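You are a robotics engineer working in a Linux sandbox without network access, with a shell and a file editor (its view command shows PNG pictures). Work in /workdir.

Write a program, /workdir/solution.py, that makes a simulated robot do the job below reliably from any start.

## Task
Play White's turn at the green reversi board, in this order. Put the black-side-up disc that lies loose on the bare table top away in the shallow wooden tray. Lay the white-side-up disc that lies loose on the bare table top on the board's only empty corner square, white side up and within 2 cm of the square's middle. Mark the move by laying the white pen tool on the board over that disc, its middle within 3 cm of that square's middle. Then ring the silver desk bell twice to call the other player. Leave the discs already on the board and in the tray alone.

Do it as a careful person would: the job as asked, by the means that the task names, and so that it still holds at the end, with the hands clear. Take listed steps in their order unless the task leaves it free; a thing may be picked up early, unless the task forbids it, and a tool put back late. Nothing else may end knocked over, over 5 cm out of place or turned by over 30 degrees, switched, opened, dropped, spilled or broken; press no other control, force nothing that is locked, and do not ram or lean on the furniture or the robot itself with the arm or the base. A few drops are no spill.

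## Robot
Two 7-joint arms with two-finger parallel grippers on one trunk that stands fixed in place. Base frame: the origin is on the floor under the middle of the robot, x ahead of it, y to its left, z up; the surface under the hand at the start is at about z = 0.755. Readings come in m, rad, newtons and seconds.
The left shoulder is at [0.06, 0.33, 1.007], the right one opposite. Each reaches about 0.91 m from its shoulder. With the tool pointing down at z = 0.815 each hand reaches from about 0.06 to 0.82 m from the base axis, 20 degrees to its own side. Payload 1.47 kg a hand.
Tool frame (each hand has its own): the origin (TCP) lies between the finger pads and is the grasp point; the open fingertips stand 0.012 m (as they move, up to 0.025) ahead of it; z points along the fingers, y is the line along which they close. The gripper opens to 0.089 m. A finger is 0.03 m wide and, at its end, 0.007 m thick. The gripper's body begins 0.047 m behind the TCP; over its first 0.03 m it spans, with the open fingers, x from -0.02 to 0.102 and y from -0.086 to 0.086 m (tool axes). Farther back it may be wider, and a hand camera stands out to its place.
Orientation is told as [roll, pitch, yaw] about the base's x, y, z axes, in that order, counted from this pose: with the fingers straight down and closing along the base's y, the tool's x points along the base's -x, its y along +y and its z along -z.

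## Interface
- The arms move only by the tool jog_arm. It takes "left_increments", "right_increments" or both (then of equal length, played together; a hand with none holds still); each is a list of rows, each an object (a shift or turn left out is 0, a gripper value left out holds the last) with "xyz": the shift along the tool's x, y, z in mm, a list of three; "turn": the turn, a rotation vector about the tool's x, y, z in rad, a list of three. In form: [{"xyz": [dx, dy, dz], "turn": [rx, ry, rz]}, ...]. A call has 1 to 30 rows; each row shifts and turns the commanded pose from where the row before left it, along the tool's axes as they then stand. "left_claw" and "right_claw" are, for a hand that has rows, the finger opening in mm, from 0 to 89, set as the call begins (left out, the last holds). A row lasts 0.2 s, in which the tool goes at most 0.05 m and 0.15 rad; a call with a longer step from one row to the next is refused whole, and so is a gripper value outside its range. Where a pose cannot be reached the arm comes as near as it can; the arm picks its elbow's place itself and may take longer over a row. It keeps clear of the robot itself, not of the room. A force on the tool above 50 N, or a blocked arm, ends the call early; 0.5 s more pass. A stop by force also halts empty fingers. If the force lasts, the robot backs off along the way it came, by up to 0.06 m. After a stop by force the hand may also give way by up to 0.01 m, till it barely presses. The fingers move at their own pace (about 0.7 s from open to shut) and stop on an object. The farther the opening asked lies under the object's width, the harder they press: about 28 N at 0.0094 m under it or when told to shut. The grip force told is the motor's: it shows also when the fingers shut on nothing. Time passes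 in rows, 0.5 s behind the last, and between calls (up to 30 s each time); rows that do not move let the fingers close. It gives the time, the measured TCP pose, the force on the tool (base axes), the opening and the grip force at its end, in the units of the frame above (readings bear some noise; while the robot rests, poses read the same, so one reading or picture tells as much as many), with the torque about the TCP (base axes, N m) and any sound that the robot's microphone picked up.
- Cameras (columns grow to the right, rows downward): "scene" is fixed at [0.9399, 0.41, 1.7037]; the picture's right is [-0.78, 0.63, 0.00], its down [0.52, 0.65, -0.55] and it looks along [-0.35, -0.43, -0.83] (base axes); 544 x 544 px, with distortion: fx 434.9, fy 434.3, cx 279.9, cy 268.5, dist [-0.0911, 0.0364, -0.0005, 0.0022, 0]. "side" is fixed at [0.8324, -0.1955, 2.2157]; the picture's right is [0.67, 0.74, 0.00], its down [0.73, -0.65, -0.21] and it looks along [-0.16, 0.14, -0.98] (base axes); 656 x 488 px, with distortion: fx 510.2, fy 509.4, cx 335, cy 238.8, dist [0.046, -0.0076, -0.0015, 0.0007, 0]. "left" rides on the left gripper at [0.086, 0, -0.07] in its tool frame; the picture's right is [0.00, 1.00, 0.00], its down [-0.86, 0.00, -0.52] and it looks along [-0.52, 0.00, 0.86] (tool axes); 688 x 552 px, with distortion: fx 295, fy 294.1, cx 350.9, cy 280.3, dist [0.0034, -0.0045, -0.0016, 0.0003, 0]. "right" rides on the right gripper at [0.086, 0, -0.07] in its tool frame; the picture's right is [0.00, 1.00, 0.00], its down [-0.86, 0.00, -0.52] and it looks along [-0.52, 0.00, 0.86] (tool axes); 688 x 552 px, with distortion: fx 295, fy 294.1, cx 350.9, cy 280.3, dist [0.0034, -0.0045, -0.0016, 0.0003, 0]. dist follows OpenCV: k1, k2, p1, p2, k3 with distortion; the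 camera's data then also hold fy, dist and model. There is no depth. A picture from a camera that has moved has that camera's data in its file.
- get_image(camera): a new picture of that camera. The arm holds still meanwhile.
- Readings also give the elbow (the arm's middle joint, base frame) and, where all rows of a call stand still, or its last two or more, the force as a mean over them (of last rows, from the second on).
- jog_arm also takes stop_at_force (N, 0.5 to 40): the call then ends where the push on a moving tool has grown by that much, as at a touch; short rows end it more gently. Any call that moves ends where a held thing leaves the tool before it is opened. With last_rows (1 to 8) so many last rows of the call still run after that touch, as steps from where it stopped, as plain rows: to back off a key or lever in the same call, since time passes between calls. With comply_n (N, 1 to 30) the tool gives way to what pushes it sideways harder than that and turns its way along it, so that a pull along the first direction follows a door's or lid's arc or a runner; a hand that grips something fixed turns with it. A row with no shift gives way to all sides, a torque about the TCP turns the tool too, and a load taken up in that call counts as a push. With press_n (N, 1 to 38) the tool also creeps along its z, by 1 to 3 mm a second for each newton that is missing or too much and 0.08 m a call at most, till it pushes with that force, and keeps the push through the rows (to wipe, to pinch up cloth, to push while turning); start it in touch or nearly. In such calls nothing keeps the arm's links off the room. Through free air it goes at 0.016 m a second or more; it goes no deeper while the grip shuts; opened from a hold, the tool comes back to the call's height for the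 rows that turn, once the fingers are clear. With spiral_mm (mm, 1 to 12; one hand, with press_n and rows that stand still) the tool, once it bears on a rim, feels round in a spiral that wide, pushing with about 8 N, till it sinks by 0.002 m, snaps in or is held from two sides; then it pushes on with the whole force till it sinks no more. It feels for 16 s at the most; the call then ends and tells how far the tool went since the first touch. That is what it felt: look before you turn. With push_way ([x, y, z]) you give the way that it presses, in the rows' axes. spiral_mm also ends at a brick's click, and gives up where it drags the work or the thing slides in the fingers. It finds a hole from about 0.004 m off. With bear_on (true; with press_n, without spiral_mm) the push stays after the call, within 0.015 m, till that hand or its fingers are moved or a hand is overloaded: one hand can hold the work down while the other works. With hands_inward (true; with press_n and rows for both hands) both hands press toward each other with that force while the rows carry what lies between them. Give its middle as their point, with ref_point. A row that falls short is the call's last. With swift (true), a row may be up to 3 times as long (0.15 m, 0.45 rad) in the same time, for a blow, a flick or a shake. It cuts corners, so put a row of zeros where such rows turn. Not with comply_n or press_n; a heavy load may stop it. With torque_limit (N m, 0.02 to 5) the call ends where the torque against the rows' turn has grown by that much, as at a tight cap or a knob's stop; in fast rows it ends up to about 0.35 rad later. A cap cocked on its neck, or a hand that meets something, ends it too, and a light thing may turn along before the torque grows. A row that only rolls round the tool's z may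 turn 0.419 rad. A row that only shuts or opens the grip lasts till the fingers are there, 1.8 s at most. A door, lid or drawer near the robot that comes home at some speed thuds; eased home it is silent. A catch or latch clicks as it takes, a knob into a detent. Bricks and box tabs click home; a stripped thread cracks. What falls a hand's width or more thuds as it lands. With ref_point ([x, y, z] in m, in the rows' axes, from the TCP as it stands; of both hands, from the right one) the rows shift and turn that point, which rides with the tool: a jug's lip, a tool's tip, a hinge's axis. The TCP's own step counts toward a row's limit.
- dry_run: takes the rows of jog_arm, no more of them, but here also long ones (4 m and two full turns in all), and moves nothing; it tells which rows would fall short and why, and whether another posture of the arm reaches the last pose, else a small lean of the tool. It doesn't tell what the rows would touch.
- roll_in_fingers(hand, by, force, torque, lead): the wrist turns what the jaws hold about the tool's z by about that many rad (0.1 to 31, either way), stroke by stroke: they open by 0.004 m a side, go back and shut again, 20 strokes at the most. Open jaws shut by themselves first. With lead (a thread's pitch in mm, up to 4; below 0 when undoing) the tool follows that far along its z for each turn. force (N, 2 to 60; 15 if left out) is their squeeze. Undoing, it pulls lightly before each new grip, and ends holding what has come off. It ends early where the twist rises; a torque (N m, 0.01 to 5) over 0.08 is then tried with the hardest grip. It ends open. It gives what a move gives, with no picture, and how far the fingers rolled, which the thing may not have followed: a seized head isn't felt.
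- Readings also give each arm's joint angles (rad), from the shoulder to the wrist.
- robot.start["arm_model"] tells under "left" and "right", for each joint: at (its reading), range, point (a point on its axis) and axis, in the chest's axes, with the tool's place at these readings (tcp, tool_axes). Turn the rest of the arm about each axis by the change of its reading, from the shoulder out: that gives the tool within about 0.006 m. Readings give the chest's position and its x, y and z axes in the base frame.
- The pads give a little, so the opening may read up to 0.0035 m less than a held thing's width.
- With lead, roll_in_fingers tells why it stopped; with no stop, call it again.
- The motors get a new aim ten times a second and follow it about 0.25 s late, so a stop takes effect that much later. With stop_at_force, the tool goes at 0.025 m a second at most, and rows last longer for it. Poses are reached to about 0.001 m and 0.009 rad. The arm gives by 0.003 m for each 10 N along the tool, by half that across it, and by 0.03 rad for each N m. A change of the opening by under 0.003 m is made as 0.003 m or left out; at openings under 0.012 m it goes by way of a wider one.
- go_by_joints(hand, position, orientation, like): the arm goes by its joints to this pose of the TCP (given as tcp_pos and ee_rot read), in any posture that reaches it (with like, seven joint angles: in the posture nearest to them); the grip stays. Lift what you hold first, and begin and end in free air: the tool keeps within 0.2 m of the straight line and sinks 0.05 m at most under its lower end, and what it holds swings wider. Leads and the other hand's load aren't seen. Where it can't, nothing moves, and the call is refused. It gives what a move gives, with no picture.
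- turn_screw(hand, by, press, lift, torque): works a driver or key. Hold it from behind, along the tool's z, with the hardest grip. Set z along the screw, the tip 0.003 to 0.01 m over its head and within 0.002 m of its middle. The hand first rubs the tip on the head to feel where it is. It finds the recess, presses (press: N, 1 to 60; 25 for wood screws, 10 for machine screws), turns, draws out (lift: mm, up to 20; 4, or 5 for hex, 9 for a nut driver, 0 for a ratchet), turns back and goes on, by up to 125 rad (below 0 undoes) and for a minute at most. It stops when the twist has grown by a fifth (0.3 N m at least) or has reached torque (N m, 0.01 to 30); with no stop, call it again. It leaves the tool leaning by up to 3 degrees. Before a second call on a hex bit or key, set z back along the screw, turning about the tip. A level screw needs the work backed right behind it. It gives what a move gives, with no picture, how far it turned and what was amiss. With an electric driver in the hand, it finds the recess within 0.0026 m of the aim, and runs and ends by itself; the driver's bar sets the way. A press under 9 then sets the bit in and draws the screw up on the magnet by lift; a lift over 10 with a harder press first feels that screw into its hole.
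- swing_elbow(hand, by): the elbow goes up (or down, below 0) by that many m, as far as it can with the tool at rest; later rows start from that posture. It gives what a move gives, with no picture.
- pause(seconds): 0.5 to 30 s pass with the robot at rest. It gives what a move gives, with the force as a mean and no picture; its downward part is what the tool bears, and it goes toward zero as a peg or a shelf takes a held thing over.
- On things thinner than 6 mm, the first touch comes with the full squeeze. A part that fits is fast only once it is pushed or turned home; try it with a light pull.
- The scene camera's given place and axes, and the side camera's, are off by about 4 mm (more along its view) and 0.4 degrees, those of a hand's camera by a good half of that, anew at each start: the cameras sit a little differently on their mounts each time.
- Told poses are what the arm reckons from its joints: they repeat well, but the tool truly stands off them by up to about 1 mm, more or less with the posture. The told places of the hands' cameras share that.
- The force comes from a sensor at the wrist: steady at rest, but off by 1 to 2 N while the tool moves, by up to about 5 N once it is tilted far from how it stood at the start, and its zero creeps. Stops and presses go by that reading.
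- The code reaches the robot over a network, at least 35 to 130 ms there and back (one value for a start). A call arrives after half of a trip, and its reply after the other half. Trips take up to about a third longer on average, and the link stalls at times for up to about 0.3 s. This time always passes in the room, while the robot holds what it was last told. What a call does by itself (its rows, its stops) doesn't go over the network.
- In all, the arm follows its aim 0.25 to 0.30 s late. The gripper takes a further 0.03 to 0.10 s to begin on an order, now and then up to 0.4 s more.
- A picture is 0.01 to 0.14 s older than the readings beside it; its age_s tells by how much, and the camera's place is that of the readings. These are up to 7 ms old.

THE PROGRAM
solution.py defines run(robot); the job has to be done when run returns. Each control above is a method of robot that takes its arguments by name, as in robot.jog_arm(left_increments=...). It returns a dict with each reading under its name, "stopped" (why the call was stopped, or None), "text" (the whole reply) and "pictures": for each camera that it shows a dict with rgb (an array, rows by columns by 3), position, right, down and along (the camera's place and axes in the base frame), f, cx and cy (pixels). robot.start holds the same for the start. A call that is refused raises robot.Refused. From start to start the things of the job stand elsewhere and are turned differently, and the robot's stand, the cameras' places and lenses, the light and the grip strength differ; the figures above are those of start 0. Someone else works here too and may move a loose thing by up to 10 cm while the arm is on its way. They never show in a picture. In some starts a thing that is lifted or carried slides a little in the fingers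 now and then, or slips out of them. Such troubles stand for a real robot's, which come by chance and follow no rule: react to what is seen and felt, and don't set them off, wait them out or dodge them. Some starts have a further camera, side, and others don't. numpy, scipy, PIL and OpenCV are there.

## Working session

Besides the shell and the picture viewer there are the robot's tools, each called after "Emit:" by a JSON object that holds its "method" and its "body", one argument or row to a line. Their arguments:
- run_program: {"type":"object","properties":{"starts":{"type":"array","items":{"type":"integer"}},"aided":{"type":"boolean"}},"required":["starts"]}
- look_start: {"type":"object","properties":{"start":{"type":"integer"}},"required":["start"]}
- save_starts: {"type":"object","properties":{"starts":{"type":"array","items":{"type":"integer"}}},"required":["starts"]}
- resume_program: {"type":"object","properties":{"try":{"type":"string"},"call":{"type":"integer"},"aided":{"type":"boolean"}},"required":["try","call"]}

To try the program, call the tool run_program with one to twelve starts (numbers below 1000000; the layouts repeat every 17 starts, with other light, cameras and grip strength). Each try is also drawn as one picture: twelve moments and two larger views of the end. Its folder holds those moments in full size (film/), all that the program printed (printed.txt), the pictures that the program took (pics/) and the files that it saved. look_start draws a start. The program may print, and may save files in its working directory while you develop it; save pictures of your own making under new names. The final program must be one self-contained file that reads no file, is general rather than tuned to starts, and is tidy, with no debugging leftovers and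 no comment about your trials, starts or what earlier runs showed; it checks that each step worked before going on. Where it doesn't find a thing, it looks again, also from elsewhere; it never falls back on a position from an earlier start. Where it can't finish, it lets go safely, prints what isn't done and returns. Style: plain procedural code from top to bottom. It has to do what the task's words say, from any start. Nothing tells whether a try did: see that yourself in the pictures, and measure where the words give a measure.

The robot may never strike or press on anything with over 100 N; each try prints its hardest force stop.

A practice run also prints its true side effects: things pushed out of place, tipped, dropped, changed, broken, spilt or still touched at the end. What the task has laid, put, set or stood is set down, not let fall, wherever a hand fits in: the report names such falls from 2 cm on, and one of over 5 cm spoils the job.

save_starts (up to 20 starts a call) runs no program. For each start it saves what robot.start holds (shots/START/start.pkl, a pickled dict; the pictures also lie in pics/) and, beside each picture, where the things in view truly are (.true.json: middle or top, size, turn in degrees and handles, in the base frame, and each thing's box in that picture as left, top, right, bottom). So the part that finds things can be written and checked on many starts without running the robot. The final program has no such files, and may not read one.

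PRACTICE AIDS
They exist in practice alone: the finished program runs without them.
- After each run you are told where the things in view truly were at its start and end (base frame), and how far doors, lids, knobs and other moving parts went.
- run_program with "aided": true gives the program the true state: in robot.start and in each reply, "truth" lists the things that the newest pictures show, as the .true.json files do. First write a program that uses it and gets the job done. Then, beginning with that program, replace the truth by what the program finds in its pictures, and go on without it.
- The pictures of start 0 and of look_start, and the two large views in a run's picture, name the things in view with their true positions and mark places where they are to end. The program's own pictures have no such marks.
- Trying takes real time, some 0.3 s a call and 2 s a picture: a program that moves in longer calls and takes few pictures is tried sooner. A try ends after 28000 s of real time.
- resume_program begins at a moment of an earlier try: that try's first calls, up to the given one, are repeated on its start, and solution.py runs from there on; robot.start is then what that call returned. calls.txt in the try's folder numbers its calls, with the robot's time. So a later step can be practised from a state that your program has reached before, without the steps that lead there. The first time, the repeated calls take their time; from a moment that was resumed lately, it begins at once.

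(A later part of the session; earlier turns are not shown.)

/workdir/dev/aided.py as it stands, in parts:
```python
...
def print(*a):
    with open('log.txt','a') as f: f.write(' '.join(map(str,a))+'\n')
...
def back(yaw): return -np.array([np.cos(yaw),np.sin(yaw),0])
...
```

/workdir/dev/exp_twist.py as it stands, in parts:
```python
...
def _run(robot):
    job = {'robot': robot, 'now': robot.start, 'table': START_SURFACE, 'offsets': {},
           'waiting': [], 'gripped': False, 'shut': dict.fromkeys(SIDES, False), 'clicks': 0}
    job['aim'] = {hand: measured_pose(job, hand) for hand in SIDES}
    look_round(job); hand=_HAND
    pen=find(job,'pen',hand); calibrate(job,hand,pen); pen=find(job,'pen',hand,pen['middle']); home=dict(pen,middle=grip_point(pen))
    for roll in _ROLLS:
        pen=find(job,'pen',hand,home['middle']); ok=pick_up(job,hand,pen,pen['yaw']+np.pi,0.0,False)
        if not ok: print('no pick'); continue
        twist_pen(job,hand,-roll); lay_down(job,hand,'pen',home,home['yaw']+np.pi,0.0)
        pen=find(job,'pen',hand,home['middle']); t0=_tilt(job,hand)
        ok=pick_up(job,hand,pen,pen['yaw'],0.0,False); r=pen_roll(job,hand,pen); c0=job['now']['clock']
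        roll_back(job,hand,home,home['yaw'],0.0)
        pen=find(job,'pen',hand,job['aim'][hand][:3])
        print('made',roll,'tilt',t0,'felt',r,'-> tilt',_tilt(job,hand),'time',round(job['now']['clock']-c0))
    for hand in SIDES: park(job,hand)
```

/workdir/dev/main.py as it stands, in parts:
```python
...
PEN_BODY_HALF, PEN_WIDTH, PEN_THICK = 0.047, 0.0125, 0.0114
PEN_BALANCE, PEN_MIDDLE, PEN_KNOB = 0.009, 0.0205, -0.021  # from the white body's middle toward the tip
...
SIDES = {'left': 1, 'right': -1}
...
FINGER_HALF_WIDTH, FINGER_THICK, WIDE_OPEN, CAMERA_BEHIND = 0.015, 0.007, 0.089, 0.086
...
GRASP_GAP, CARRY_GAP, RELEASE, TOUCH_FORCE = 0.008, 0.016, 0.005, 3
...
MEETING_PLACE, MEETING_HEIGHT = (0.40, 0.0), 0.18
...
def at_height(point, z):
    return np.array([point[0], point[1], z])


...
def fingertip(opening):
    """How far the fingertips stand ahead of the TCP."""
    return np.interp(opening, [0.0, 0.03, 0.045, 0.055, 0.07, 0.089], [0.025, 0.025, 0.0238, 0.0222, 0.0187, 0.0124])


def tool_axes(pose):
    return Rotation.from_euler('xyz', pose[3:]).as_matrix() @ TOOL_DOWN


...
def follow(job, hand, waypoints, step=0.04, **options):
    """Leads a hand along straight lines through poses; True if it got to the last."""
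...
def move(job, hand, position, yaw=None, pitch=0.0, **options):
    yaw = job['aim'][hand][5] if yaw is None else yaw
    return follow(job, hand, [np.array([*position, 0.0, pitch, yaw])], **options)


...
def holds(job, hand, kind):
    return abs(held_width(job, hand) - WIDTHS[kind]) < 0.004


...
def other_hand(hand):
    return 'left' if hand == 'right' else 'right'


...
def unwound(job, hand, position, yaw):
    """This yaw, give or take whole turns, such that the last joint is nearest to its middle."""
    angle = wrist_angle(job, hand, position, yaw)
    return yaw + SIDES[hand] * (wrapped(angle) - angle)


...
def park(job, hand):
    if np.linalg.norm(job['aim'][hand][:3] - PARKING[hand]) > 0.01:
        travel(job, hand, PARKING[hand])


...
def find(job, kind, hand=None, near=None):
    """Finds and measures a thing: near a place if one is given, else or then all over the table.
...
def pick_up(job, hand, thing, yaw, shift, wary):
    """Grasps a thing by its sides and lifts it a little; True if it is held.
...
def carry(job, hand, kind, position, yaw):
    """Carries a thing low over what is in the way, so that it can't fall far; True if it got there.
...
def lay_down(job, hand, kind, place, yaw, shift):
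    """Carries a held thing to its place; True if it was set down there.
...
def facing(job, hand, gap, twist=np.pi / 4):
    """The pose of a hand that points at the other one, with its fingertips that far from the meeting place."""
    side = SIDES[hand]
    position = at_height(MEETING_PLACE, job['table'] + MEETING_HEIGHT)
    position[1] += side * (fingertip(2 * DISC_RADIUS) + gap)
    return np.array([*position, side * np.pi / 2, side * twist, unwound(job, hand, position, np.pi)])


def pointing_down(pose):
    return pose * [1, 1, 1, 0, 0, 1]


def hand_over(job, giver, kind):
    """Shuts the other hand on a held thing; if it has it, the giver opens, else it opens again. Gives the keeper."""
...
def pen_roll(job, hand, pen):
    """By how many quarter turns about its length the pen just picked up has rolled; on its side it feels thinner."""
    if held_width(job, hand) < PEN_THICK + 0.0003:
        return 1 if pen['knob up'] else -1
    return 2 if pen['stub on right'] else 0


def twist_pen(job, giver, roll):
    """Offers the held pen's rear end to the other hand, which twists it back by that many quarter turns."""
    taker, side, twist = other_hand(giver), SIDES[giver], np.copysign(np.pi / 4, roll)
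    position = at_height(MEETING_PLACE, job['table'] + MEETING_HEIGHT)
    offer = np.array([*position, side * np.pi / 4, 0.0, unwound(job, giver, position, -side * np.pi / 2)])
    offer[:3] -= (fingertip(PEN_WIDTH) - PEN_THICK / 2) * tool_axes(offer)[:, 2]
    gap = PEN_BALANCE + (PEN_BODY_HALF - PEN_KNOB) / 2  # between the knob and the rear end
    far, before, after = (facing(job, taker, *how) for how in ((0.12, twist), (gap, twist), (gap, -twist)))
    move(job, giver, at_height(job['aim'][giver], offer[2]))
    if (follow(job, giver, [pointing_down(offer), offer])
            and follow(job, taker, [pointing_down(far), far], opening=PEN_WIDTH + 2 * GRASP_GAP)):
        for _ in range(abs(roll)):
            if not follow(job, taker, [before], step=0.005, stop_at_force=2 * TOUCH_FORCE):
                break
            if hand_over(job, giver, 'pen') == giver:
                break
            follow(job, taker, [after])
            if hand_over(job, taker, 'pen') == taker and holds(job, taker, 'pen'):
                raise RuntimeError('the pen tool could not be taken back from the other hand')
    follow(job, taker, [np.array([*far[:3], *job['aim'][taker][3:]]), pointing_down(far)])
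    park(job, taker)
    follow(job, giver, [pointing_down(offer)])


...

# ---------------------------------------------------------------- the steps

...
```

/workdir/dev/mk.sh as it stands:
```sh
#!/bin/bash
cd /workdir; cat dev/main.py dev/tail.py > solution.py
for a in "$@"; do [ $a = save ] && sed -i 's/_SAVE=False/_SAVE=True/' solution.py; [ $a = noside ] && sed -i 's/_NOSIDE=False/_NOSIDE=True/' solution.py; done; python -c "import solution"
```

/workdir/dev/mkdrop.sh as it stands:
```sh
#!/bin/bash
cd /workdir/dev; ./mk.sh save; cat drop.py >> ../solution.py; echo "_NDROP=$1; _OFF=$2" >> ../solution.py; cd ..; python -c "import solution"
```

```bash
cd /workdir && python - <<'E'
s=open('dev/main.py').read()
a=s.index('def twist_pen('); b=s.index('# ---------------------------------------------------------------- the steps')
s=s[:a]+'''def offer_pen(job, hand):
    """Holds the pen up at the meeting place, its rear end toward the other hand; True if it got there."""
    position, side = at_height(MEETING_PLACE, job['table'] + MEETING_HEIGHT), SIDES[hand]
    pose = np.array([*position, side * np.pi / 4, 0.0, unwound(job, hand, position, -side * np.pi / 2)])
    pose[:3] -= (fingertip(PEN_WIDTH) - PEN_THICK / 2) * tool_axes(pose)[:, 2]
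    return carry(job, hand, 'pen', pose[:3], pose[5]) and follow(job, hand, [pointing_down(pose), pose])


def twist_pen(job, giver, roll):
    """The other hand takes an offered pen behind its knob, twists it back by a quarter turn and hands it back."""
    taker, twist = other_hand(giver), np.copysign(np.pi / 4, roll)
    gap = PEN_BALANCE + (PEN_BODY_HALF - PEN_KNOB) / 2
    far, before, after = (facing(job, taker, *how) for how in ((0.12, twist), (gap, twist), (gap, -twist)))
    if follow(job, taker, [pointing_down(far), far], opening=WIDE_OPEN / 2):
        for _ in range(abs(roll)):
            arrived = follow(job, taker, [before], step=0.005, stop_at_force=2 * TOUCH_FORCE)
            if not arrived or hand_over(job, giver, 'pen') == giver:
                break
            follow(job, taker, [after])
            if hand_over(job, taker, 'pen') == taker and holds(job, taker, 'pen'):
                raise RuntimeError('the pen tool could not be handed back')
    follow(job, taker, [np.array([*far[:3], *job['aim'][taker][3:]]), pointing_down(far)])
    park(job, taker)
    move(job, giver, job['aim'][giver][:3])


def roll_back(job, hand, home, yaw, shift):
    """Rights a held pen: lays it flat at its home, takes it with the camera over its tip, and has it twisted."""
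    if not lay_down(job, hand, 'pen', home, yaw, shift):
        return
    pen = find(job, 'pen', hand, home['middle'])
    if not pick_up(job, hand, pen, pen['yaw'] + np.pi, 0.0, wary=False):
        return
    roll = pen_roll(job, hand, pen)
    if roll and offer_pen(job, hand):
        twist_pen(job, hand, roll)
    if holds(job, hand, 'pen'):
        lay_down(job, hand, 'pen', home, home['yaw'] + np.pi, 0.0)


'''+s[b:]
open('dev/main.py','w').write(s)
E
sed -i "s/        twist_pen(job,hand,-roll); lay_down/        offer_pen(job,hand) and twist_pen(job,hand,-roll); lay_down/" dev/exp_twist.py
dev/mk.sh save; cat dev/exp_twist.py >> solution.py; cat >> solution.py <<'E'
_ROLLS=[-1,1,2]
_run0=_run
def _run(robot):
    global _HAND
    _HAND='left' if int(robot.start['left_tcp_pos'][0]*1e4)%3==0 else 'right'; print(_HAND); _run0(robot)
E
python -c "import solution"
```

```text
(no output)
```

Emit:
{"method": "run_program", "body": {
  "starts": [167,170,171],
  "aided": true
}}

```text
start 167: the program ran to its end; ended at 379 s after 202 calls; force stops 0; side effects: none; picture: runs/037_start167/film.png
truly, at the start (base frame, m): reversi disc middle [0.435, 0.081, 0.728], turned 73.0 degrees; disc tray top [0.595, 0.1, 0.729], turned -90.0 degrees; reversi disc middle [0.449, -0.041, 0.728], turned 92.0 degrees; board square a eight top [0.653, -0.153, 0.778], turned -90.0 degrees; pen tool middle [0.402, -0.115, 0.73], turned -90.0 degrees; reversi board middle [0.8, -0.3, 0.769], turned -90.0 degrees; bell plunger middle [0.79, 0.07, 0.783], slid to -0.0 (shut 0.0, open 0.005); reversi disc middle [0.652, -0.239, 0.781], turned 78.0 degrees; reversi disc middle [0.651, -0.278, 0.781], turned -171.0 degrees; reversi disc middle [0.654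, -0.321, 0.781], turned -60.0 degrees; reversi disc middle [0.693, -0.237, 0.781], turned -70.0 degrees; reversi disc middle [0.695, -0.193, 0.781], turned 179.0 degrees; reversi disc middle [0.694, -0.28, 0.781], turned 41.0 degrees; reversi disc middle [0.651, -0.363, 0.781], turned -23.0 degrees; reversi disc middle [0.695, -0.319, 0.781], turned 115.0 degrees; reversi disc middle [0.737, -0.236, 0.781], turned 142.0 degrees
truly, at the end (base frame, m): reversi disc middle [0.435, 0.081, 0.728], turned 73.0 degrees; disc tray top [0.595, 0.1, 0.729], turned -90.0 degrees; reversi disc middle [0.449, -0.041, 0.728], turned 92.0 degrees; board square a eight top [0.653, -0.153, 0.778], turned -90.0 degrees; pen tool middle [0.403, -0.116, 0.73], turned -90.0 degrees; reversi board middle [0.8, -0.3, 0.769], turned -90.0 degrees; bell plunger middle [0.79, 0.07, 0.783], slid to -0.0 (shut 0.0, open 0.005); hand gel cap middle [0.558, -0.68, 0.805], turned -70.0 degrees; hand gel bottle middle [0.558, -0.68, 0.764], turned -70.0 degrees; reversi disc middle [0.655, -0.449, 0.781], turned 88.0 degrees; reversi disc middle [0.653, -0.404, 0.781], turned 51.0 degrees; reversi disc middle [0.651, -0.363, 0.781], turned -23.0 degrees; tablet middle [0.658, -0.707, 0.801], turned -118.0 degrees; reversi disc middle [0.696, -0.45, 0.781], turned -77.0 degrees; reversi disc middle [0.654, -0.321, 0.781], turned -60.0 degrees; reversi disc middle [0.695, -0.407, 0.781], turned 14.0 degrees
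truly, parts that move: bell plunger slides from 0 (shut) to 5 (open) mm: -0 at the start, -0 to -0 on the way, -0 at the end; zero key slides from 0 (shut) to 2 (open) mm: -0 at the start, -0 to -0 on the way, -0 at the end; count key slides from 0 (shut) to 3 (open) mm: -0 at the start, -0 to -0 on the way, -0 at the end
left
no pick
made 1 tilt 90 felt 1 -> tilt 0 time 73
made 2 tilt 180 felt 2 -> tilt 0 time 83

start 170: the program ran to its end; ended at 271 s after 171 calls; force stops 0; side effects: pen tool tipped; picture: runs/037_start170/film.png
truly, at the start (base frame, m): reversi disc middle [0.369, 0.165, 0.728], turned 121.0 degrees; disc tray top [0.545, 0.2, 0.729], turned -90.0 degrees; reversi disc middle [0.416, 0.051, 0.728], turned 38.0 degrees; board square a eight top [0.603, -0.053, 0.778], turned -90.0 degrees; pen tool middle [0.353, -0.011, 0.73], turned -90.0 degrees; reversi board middle [0.75, -0.2, 0.769], turned -90.0 degrees; bell plunger middle [0.74, 0.17, 0.783], slid to -0.0 (shut 0.0, open 0.005); reversi disc middle [0.563, 0.25, 0.733], turned -90.0 degrees; reversi disc middle [0.529, 0.2, 0.733], turned -40.0 degrees; disc tray middle [0.545, 0.2, 0.733], turned -90.0 degrees; reversi disc middle [0.562, 0.15, 0.733], turned 10.0 degrees; reversi disc middle [0.602, -0.139, 0.781], turned 78.0 degrees; reversi disc middle [0.601, -0.178, 0.781], turned -171.0 degrees; reversi disc middle [0.604, -0.22, 0.781], turned -60.0 degrees; reversi disc middle [0.643, -0.136, 0.781], turned -70.0 degrees; reversi disc middle [0.601, -0.263, 0.781], turned -23.0 degrees
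truly, at the end (base frame, m): reversi disc middle [0.369, 0.165, 0.728], turned 121.0 degrees; disc tray top [0.545, 0.2, 0.729], turned -90.0 degrees; reversi disc middle [0.416, 0.051, 0.728], turned 38.0 degrees; board square a eight top [0.603, -0.053, 0.778], turned -90.0 degrees; pen tool middle [0.297, 0.048, 0.735], turned -90.0 degrees; reversi board middle [0.75, -0.2, 0.769], turned -90.0 degrees; bell plunger middle [0.74, 0.17, 0.783], slid to -0.0 (shut 0.0, open 0.005); hand gel cap middle [0.508, -0.58, 0.805], turned -70.0 degrees; hand gel bottle middle [0.508, -0.58, 0.764], turned -70.0 degrees; tablet middle [0.608, -0.606, 0.801], turned -118.0 degrees; tablet stand middle [0.609, -0.607, 0.775], turned -118.0 degrees; reversi disc middle [0.605, -0.349, 0.781], turned 88.0 degrees; black clock key middle [0.352, -0.846, 0.779], slid to -0.0 (shut 0.0, open 0.004); reversi disc middle [0.604, -0.304, 0.781], turned 51.0 degrees; reversi disc middle [0.646, -0.349, 0.781], turned -77.0 degrees; reversi disc middle [0.601, -0.263, 0.781], turned -23.0 degrees
truly, parts that move: bell plunger slides from 0 (shut) to 5 (open) mm: -0 at the start, -0 to -0 on the way, -0 at the end; black clock key slides from 0 (shut) to 4 (open) mm: -0 at the start, -0 to -0 on the way, -0 at the end; zero key slides from 0 (shut) to 2 (open) mm: -0 at the start, -0 to -0 on the way, -0 at the end; count key slides from 0 (shut) to 3 (open) mm: -0 at the start, -0 to -0 on the way, -0 at the end
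right
made -1 tilt 90 felt -1 -> tilt 0 time 64
made 1 tilt 90 felt 1 -> tilt 90 time 24
no pick

start 171: the program ran to its end; ended at 438 s after 270 calls; force stops 0; side effects: none; picture: runs/037_start171/film.png
truly, at the start (base frame, m): reversi disc middle [0.371, 0.164, 0.728], turned 162.0 degrees; disc tray top [0.545, 0.2, 0.729], turned -90.0 degrees; reversi disc middle [0.395, 0.056, 0.728], turned 80.0 degrees; board square a eight top [0.603, -0.053, 0.778], turned -90.0 degrees; pen tool middle [0.333, -0.013, 0.73], turned -90.0 degrees; reversi board middle [0.75, -0.2, 0.769], turned -90.0 degrees; bell plunger middle [0.74, 0.17, 0.783], slid to -0.0 (shut 0.0, open 0.005); reversi disc middle [0.602, -0.139, 0.781], turned 78.0 degrees; reversi disc middle [0.601, -0.178, 0.781], turned -171.0 degrees; reversi disc middle [0.645, -0.093, 0.781], turned 179.0 degrees; reversi disc middle [0.643, -0.136, 0.781], turned -70.0 degrees; reversi disc middle [0.604, -0.22, 0.781], turned -60.0 degrees; reversi disc middle [0.644, -0.18, 0.781], turned 41.0 degrees; reversi disc middle [0.529, 0.2, 0.733], turned -40.0 degrees; reversi disc middle [0.563, 0.25, 0.733], turned -90.0 degrees; reversi disc middle [0.601, -0.263, 0.781], turned -23.0 degrees
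truly, at the end (base frame, m): reversi disc middle [0.371, 0.164, 0.728], turned 162.0 degrees; disc tray top [0.545, 0.2, 0.729], turned -90.0 degrees; reversi disc middle [0.395, 0.056, 0.728], turned 80.0 degrees; board square a eight top [0.603, -0.053, 0.778], turned -90.0 degrees; pen tool middle [0.334, -0.013, 0.73], turned -90.0 degrees; reversi board middle [0.75, -0.2, 0.769], turned -90.0 degrees; bell plunger middle [0.74, 0.17, 0.783], slid to -0.0 (shut 0.0, open 0.005); hand gel cap middle [0.508, -0.58, 0.805], turned -70.0 degrees; hand gel bottle middle [0.508, -0.58, 0.764], turned -70.0 degrees; tablet middle [0.608, -0.606, 0.801], turned -118.0 degrees; tablet stand middle [0.609, -0.607, 0.775], turned -118.0 degrees; reversi disc middle [0.605, -0.349, 0.781], turned 88.0 degrees; reversi disc middle [0.604, -0.304, 0.781], turned 51.0 degrees; reversi disc middle [0.646, -0.349, 0.781], turned -77.0 degrees; reversi disc middle [0.601, -0.263, 0.781], turned -23.0 degrees; reversi disc middle [0.645, -0.307, 0.781], turned 14.0 degrees
truly, parts that move: bell plunger slides from 0 (shut) to 5 (open) mm: -0 at the start, -0 to -0 on the way, -0 at the end; zero key slides from 0 (shut) to 2 (open) mm: -0 at the start, -0 to -0 on the way, -0 at the end; count key slides from 0 (shut) to 3 (open) mm: -0 at the start, -0 to -0 on the way, -0 at the end
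right
made -1 tilt 90 felt -1 -> tilt 0 time 64
made 1 tilt 90 felt 1 -> tilt 0 time 61
made 2 tilt 180 felt 2 -> tilt 0 time 70
```

```bash
cd /workdir && grep "hand_over\|twist_pen\|TRUTH pen\|roll_back\|pick_up\|thud\|feel_down" runs/037_start170/log.txt | awk '$1>205' | sed 's/ \+/ /g' | cut -c1-150; echo; grep "TRUTH pen\|pick_up\|thud" runs/037_start167/log.txt | head -4 | sed 's/ \+/ /g' | cut -c1-150
```

```text
 205.9 hand_over . left pen -> right
 216.8 twist_pen . right -1 -> None
 221.6 TRUTH pen [0.352, -0.01, 0.735] yaw -91.0 tilt 90
 231.0 feel_down . right [0.352, 0.002, 0.7252] 0.7252 -> 0.7252
 233.8 pick_up . right <pen [0.3522, 0.011, 0.7252] yaw=4.695 s=1.00> 4.6954 0.0000 False -> True
 237.7 feel_down . right [0.3498, -0.0001, 0.7663] 0.7252 -> 0.7264
 241.6 TRUTH pen [0.351, -0.012, 0.735] yaw -90.0 tilt 90
 250.9 feel_down . right [0.3505, -0.001, 0.7252] 0.7252 -> 0.7252
 253.5 pick_up . right <pen [0.3506, 0.008, 0.7252] yaw=4.708 s=1.00> 7.8492 0.0000 -> True
 254.0 roll_back . right <pen [0.3498, 0.0, 0.7252] yaw=4.712 s=1.00> 4.7116 0.0000 -> None
 264.0 feel_down . right [0.351, 0.0, 0.7252] 0.7252 -> 0.7253
 266.0 pick_up . right <pen [0.3511, 0.009, 0.7252] yaw=4.703 s=1.00> 7.8444 0.0000 False -> False

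 8.3 TRUTH pen [0.402, -0.115, 0.73] yaw -90.0 tilt 0
 56.0 pick_up . left <pen [0.4, -0.095, 0.7237] yaw=4.712 s=1.00> 7.8533 0.0000 False -> False
 59.1 TRUTH pen [0.366, -0.167, 0.73] yaw -74.0 tilt 0
 68.2 pick_up . left <pen [0.3582, -0.1493, 0.7237] yaw=4.998 s=1.00> 8.1399 0.0000 False -> True
```

```bash
cd /workdir && awk '$1>250' runs/037_start170/log.txt | sed 's/ \+/ /g' | cut -c1-190 | head -32; grep "TRUTH pen" runs/037_start170/log.txt | head -3
```

```text
 250.9 jog right 14 [0.3509, -0.0012, 0.7502] [0.007, 0.002, 1.566] w 0.0285 g 0.0 q7 2.037 stopped in row 12 (right hand): the force on the tool changed by as much as was asked; the
 250.9 feel_down . right [0.3505, -0.001, 0.7252] 0.7252 -> 0.7252
 251.7 jog right 1 [0.3494, -0.001, 0.7512] [-0.007, 0.003, 1.564] w 0.0285 g 0.0 q7 2.054 
 252.7 jog right 1 [0.3494, -0.001, 0.7511] [-0.007, 0.003, 1.564] w 0.0111 g 28.2 q7 2.054 
 253.5 jog right 1 [0.3496, -0.0004, 0.7628] [-0.007, 0.004, 1.565] w 0.0105 g 0.1 q7 2.084 
 253.5 pick_up . right <pen [0.3506, 0.008, 0.7252] yaw=4.708 s=1.00> 7.8492 0.0000 -> True
 253.5 pen_roll . right <pen [0.3506, 0.008, 0.7252] yaw=4.708 s=1.00> -> 1
 254.0 jog right 3 [0.3507, -0.0013, 0.7638] [-0.007, 0.003, 1.564] w 0.0 g 23.0 q7 2.084 stopped in row 1 (right hand): the held thing left the tool; the commanded pose is now the
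 254.0 carry . right pen [0.3864, -0.0, 0.9189] -4.7124 -> False
 254.0 roll_back . right <pen [0.3498, 0.0, 0.7252] yaw=4.712 s=1.00> 4.7116 0.0000 -> None
 255.6 jog right 5 [0.351, -0.0007, 0.9454] [-0.004, 0.002, 1.564] w 0.0 g 23.3 q7 2.519 
 256.3 jog right 1 [0.3518, 0.0242, 0.9455] [0.0, 0.002, 1.562] w 0.0885 g 1.0 q7 2.475 
 256.3 pic 29 right
 256.3 observe . . <pen [0.3507, -0.0013, 0.7638] yaw=0.000 s=0.00> -> <pen [0.3508, 0.0087, 0.7252] yaw=4.705 s=0.98>
 257.4 jog right 2 [0.3472, 0.0341, 0.9454] [0.0, 0.002, 1.717] w 0.0888 g 0.1 q7 2.325 
 257.4 pic 30 right
 257.4 observe . . <pen [0.3508, 0.0087, 0.7252] yaw=4.705 s=0.98> -> <pen [0.3513, 0.0087, 0.7252] yaw=4.703 s=1.00>
 257.4 find . pen right [0.3507, -0.0013, 0.7638] -> <pen [0.3513, 0.0087, 0.7252] yaw=4.703 s=1.00>
 258.4 jog right 1 [0.346, 0.026, 0.9452] [0.0, 0.0, 1.717] w 0.0888 g 0.0 q7 2.34 
 258.4 pic 31 right
 258.4 observe . . <pen [0.3498, 0.0, 0.7252] yaw=0.000 s=0.00> -> <pen [0.3513, 0.008, 0.7252] yaw=4.702 s=1.00>
 259.3 jog right 1 [0.3475, 0.0341, 0.9455] [0.0, 0.002, 1.726] w 0.0888 g 0.1 q7 2.316 
 259.3 pic 32 right
 259.3 observe . . <pen [0.3513, 0.008, 0.7252] yaw=4.702 s=1.00> -> <pen [0.3511, 0.009, 0.7252] yaw=4.703 s=1.00>
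 259.3 find . pen right [0.3498, 0.0, 0.7252] -> <pen [0.3511, 0.009, 0.7252] yaw=4.703 s=1.00>
 261.0 jog right 5 [0.3507, -0.0001, 0.7797] [0.005, -0.002, 1.564] w 0.0288 g 0.0 q7 2.094 
 264.0 jog right 14 [0.3511, -0.0, 0.7503] [0.003, -0.003, 1.564] w 0.0288 g 0.0 q7 2.019 stopped in row 12 (right hand): the force on the tool changed by as much as was asked; the
 264.0 feel_down . right [0.351, 0.0, 0.7252] 0.7252 -> 0.7253
 264.8 jog right 1 [0.3509, -0.0002, 0.7513] [-0.002, 0.004, 1.564] w 0.0288 g 0.1 q7 2.033 
 266.0 jog right 1 [0.3508, -0.0002, 0.7513] [-0.002, 0.002, 1.566] w 0.0 g 23.0 q7 2.033 
 266.0 pick_up . right <pen [0.3511, 0.009, 0.7252] yaw=4.703 s=1.00> 7.8444 0.0000 False -> False
 267.6 jog right 5 [0.3497, 0.0001, 0.945] [-0.005, 0.002, 1.564] w 0.0 g 23.0 q7 2.529 
   5.4       TRUTH pen [0.353, -0.011, 0.73] yaw -90.0 tilt 0
  99.8       TRUTH pen [0.35, -0.013, 0.731] yaw -90.0 tilt 90
 174.8       TRUTH pen [0.355, -0.007, 0.73] yaw -90.0 tilt 0
```

```bash
cd /workdir && dev/mk.sh save
```

```text
(no output)
```

Emit:
{"method": "run_program", "body": {
  "starts": [1022],
  "aided": true
}}

```text
start 1022: the program ran to its end; ended at 176 s after 123 calls; force stops 0; side effects: none; picture: runs/038_start1022/film.png
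truly, at the start (base frame, m): reversi disc middle [0.349, 0.104, 0.728], turned -145.0 degrees; disc tray top [0.545, 0.2, 0.729], turned -90.0 degrees; reversi disc middle [0.39, 0.05, 0.728], turned -90.0 degrees; board square a eight top [0.603, -0.053, 0.778], turned -90.0 degrees; pen tool middle [0.315, -0.026, 0.73], turned -90.0 degrees; reversi board middle [0.75, -0.2, 0.769], turned -90.0 degrees; bell plunger middle [0.74, 0.17, 0.783], slid to -0.0 (shut 0.0, open 0.005); reversi disc middle [0.602, -0.139, 0.781], turned 78.0 degrees; reversi disc middle [0.601, -0.178, 0.781], turned -171.0 degrees; reversi disc middle [0.604, -0.221, 0.781], turned -60.0 degrees; reversi disc middle [0.643, -0.137, 0.781], turned -70.0 degrees; reversi disc middle [0.644, -0.18, 0.781], turned 41.0 degrees; reversi disc middle [0.645, -0.093, 0.781], turned 179.0 degrees; reversi disc middle [0.601, -0.263, 0.781], turned -23.0 degrees; reversi disc middle [0.645, -0.219, 0.781], turned 115.0 degrees; reversi disc middle [0.647, -0.261, 0.781], turned -134.0 degrees
truly, at the end (base frame, m): reversi disc middle [0.568, 0.199, 0.733], turned -145.0 degrees; disc tray top [0.545, 0.2, 0.729], turned -90.0 degrees; reversi disc middle [0.61, -0.052, 0.781], turned -90.0 degrees; board square a eight top [0.603, -0.053, 0.778], turned -90.0 degrees; pen tool middle [0.598, -0.051, 0.79], turned 0.0 degrees; reversi board middle [0.75, -0.2, 0.769], turned -90.0 degrees; bell plunger middle [0.74, 0.17, 0.783], slid to -0.0 (shut 0.0, open 0.005); hand gel cap middle [0.508, -0.58, 0.805], turned -70.0 degrees; hand gel bottle middle [0.508, -0.58, 0.764], turned -70.0 degrees; tablet middle [0.608, -0.607, 0.801], turned -118.0 degrees; tablet stand middle [0.608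, -0.607, 0.775], turned -118.0 degrees; reversi disc middle [0.605, -0.349, 0.781], turned 88.0 degrees; black clock key middle [0.352, -0.846, 0.779], slid to -0.0 (shut 0.0, open 0.004); reversi disc middle [0.603, -0.304, 0.781], turned 51.0 degrees; reversi disc middle [0.646, -0.35, 0.781], turned -77.0 degrees; reversi disc middle [0.601, -0.263, 0.781], turned -23.0 degrees
truly, parts that move: bell plunger slides from 0 (shut) to 5 (open) mm: -0 at the start, -0 to 4.8 on the way, -0 at the end; black clock key slides from 0 (shut) to 4 (open) mm: -0 at the start, -0 to -0 on the way, -0 at the end; zero key slides from 0 (shut) to 2 (open) mm: -0 at the start, -0 to -0 on the way, -0 at the end; count key slides from 0 (shut) to 3 (open) mm: -0 at the start, -0 to -0 on the way, -0 at the end
White's turn is played.
```

```bash
cd /workdir && grep -c "left the tool" runs/038_start1022/log.txt; dev/mkdrop.sh "{'black':0,'white':0,'pen':2}" "{'pen':(-0.075,-0.01)}"; cat > dev/dsum.py <<'E'
import sys,glob,re
for r in sorted(glob.glob(f'/workdir/runs/{sys.argv[1]}_*')):
    ev=[]
    for l in open(r+'/log.txt'):
        if 'DROP' in l: ev.append('DROP'+l.split('off')[-1].split()[0])
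        elif 'left the tool' in l: ev.append('slip')
        elif 'TRUTH pen' in l: m=re.search(r'\[(.*)\] yaw (\S+) tilt (\S+)',l); ev.append(f"({m[1].replace(' ','')} y{m[2][:-2]} t{m[3]})")
        elif re.search(r'pick_up.*<pen',l): ev.append('pick' if l.strip().endswith('True') else 'nopick')
        elif ' twist_pen' in l: ev.append('twist'+l.split()[4])
        elif ' roll_back' in l: ev.append('rb')
        elif 'is_over_disc' in l: ev.append('over='+l.split()[-1])
    print(r[14:],' '.join(ev[1:]))
E
```

```text
0
```

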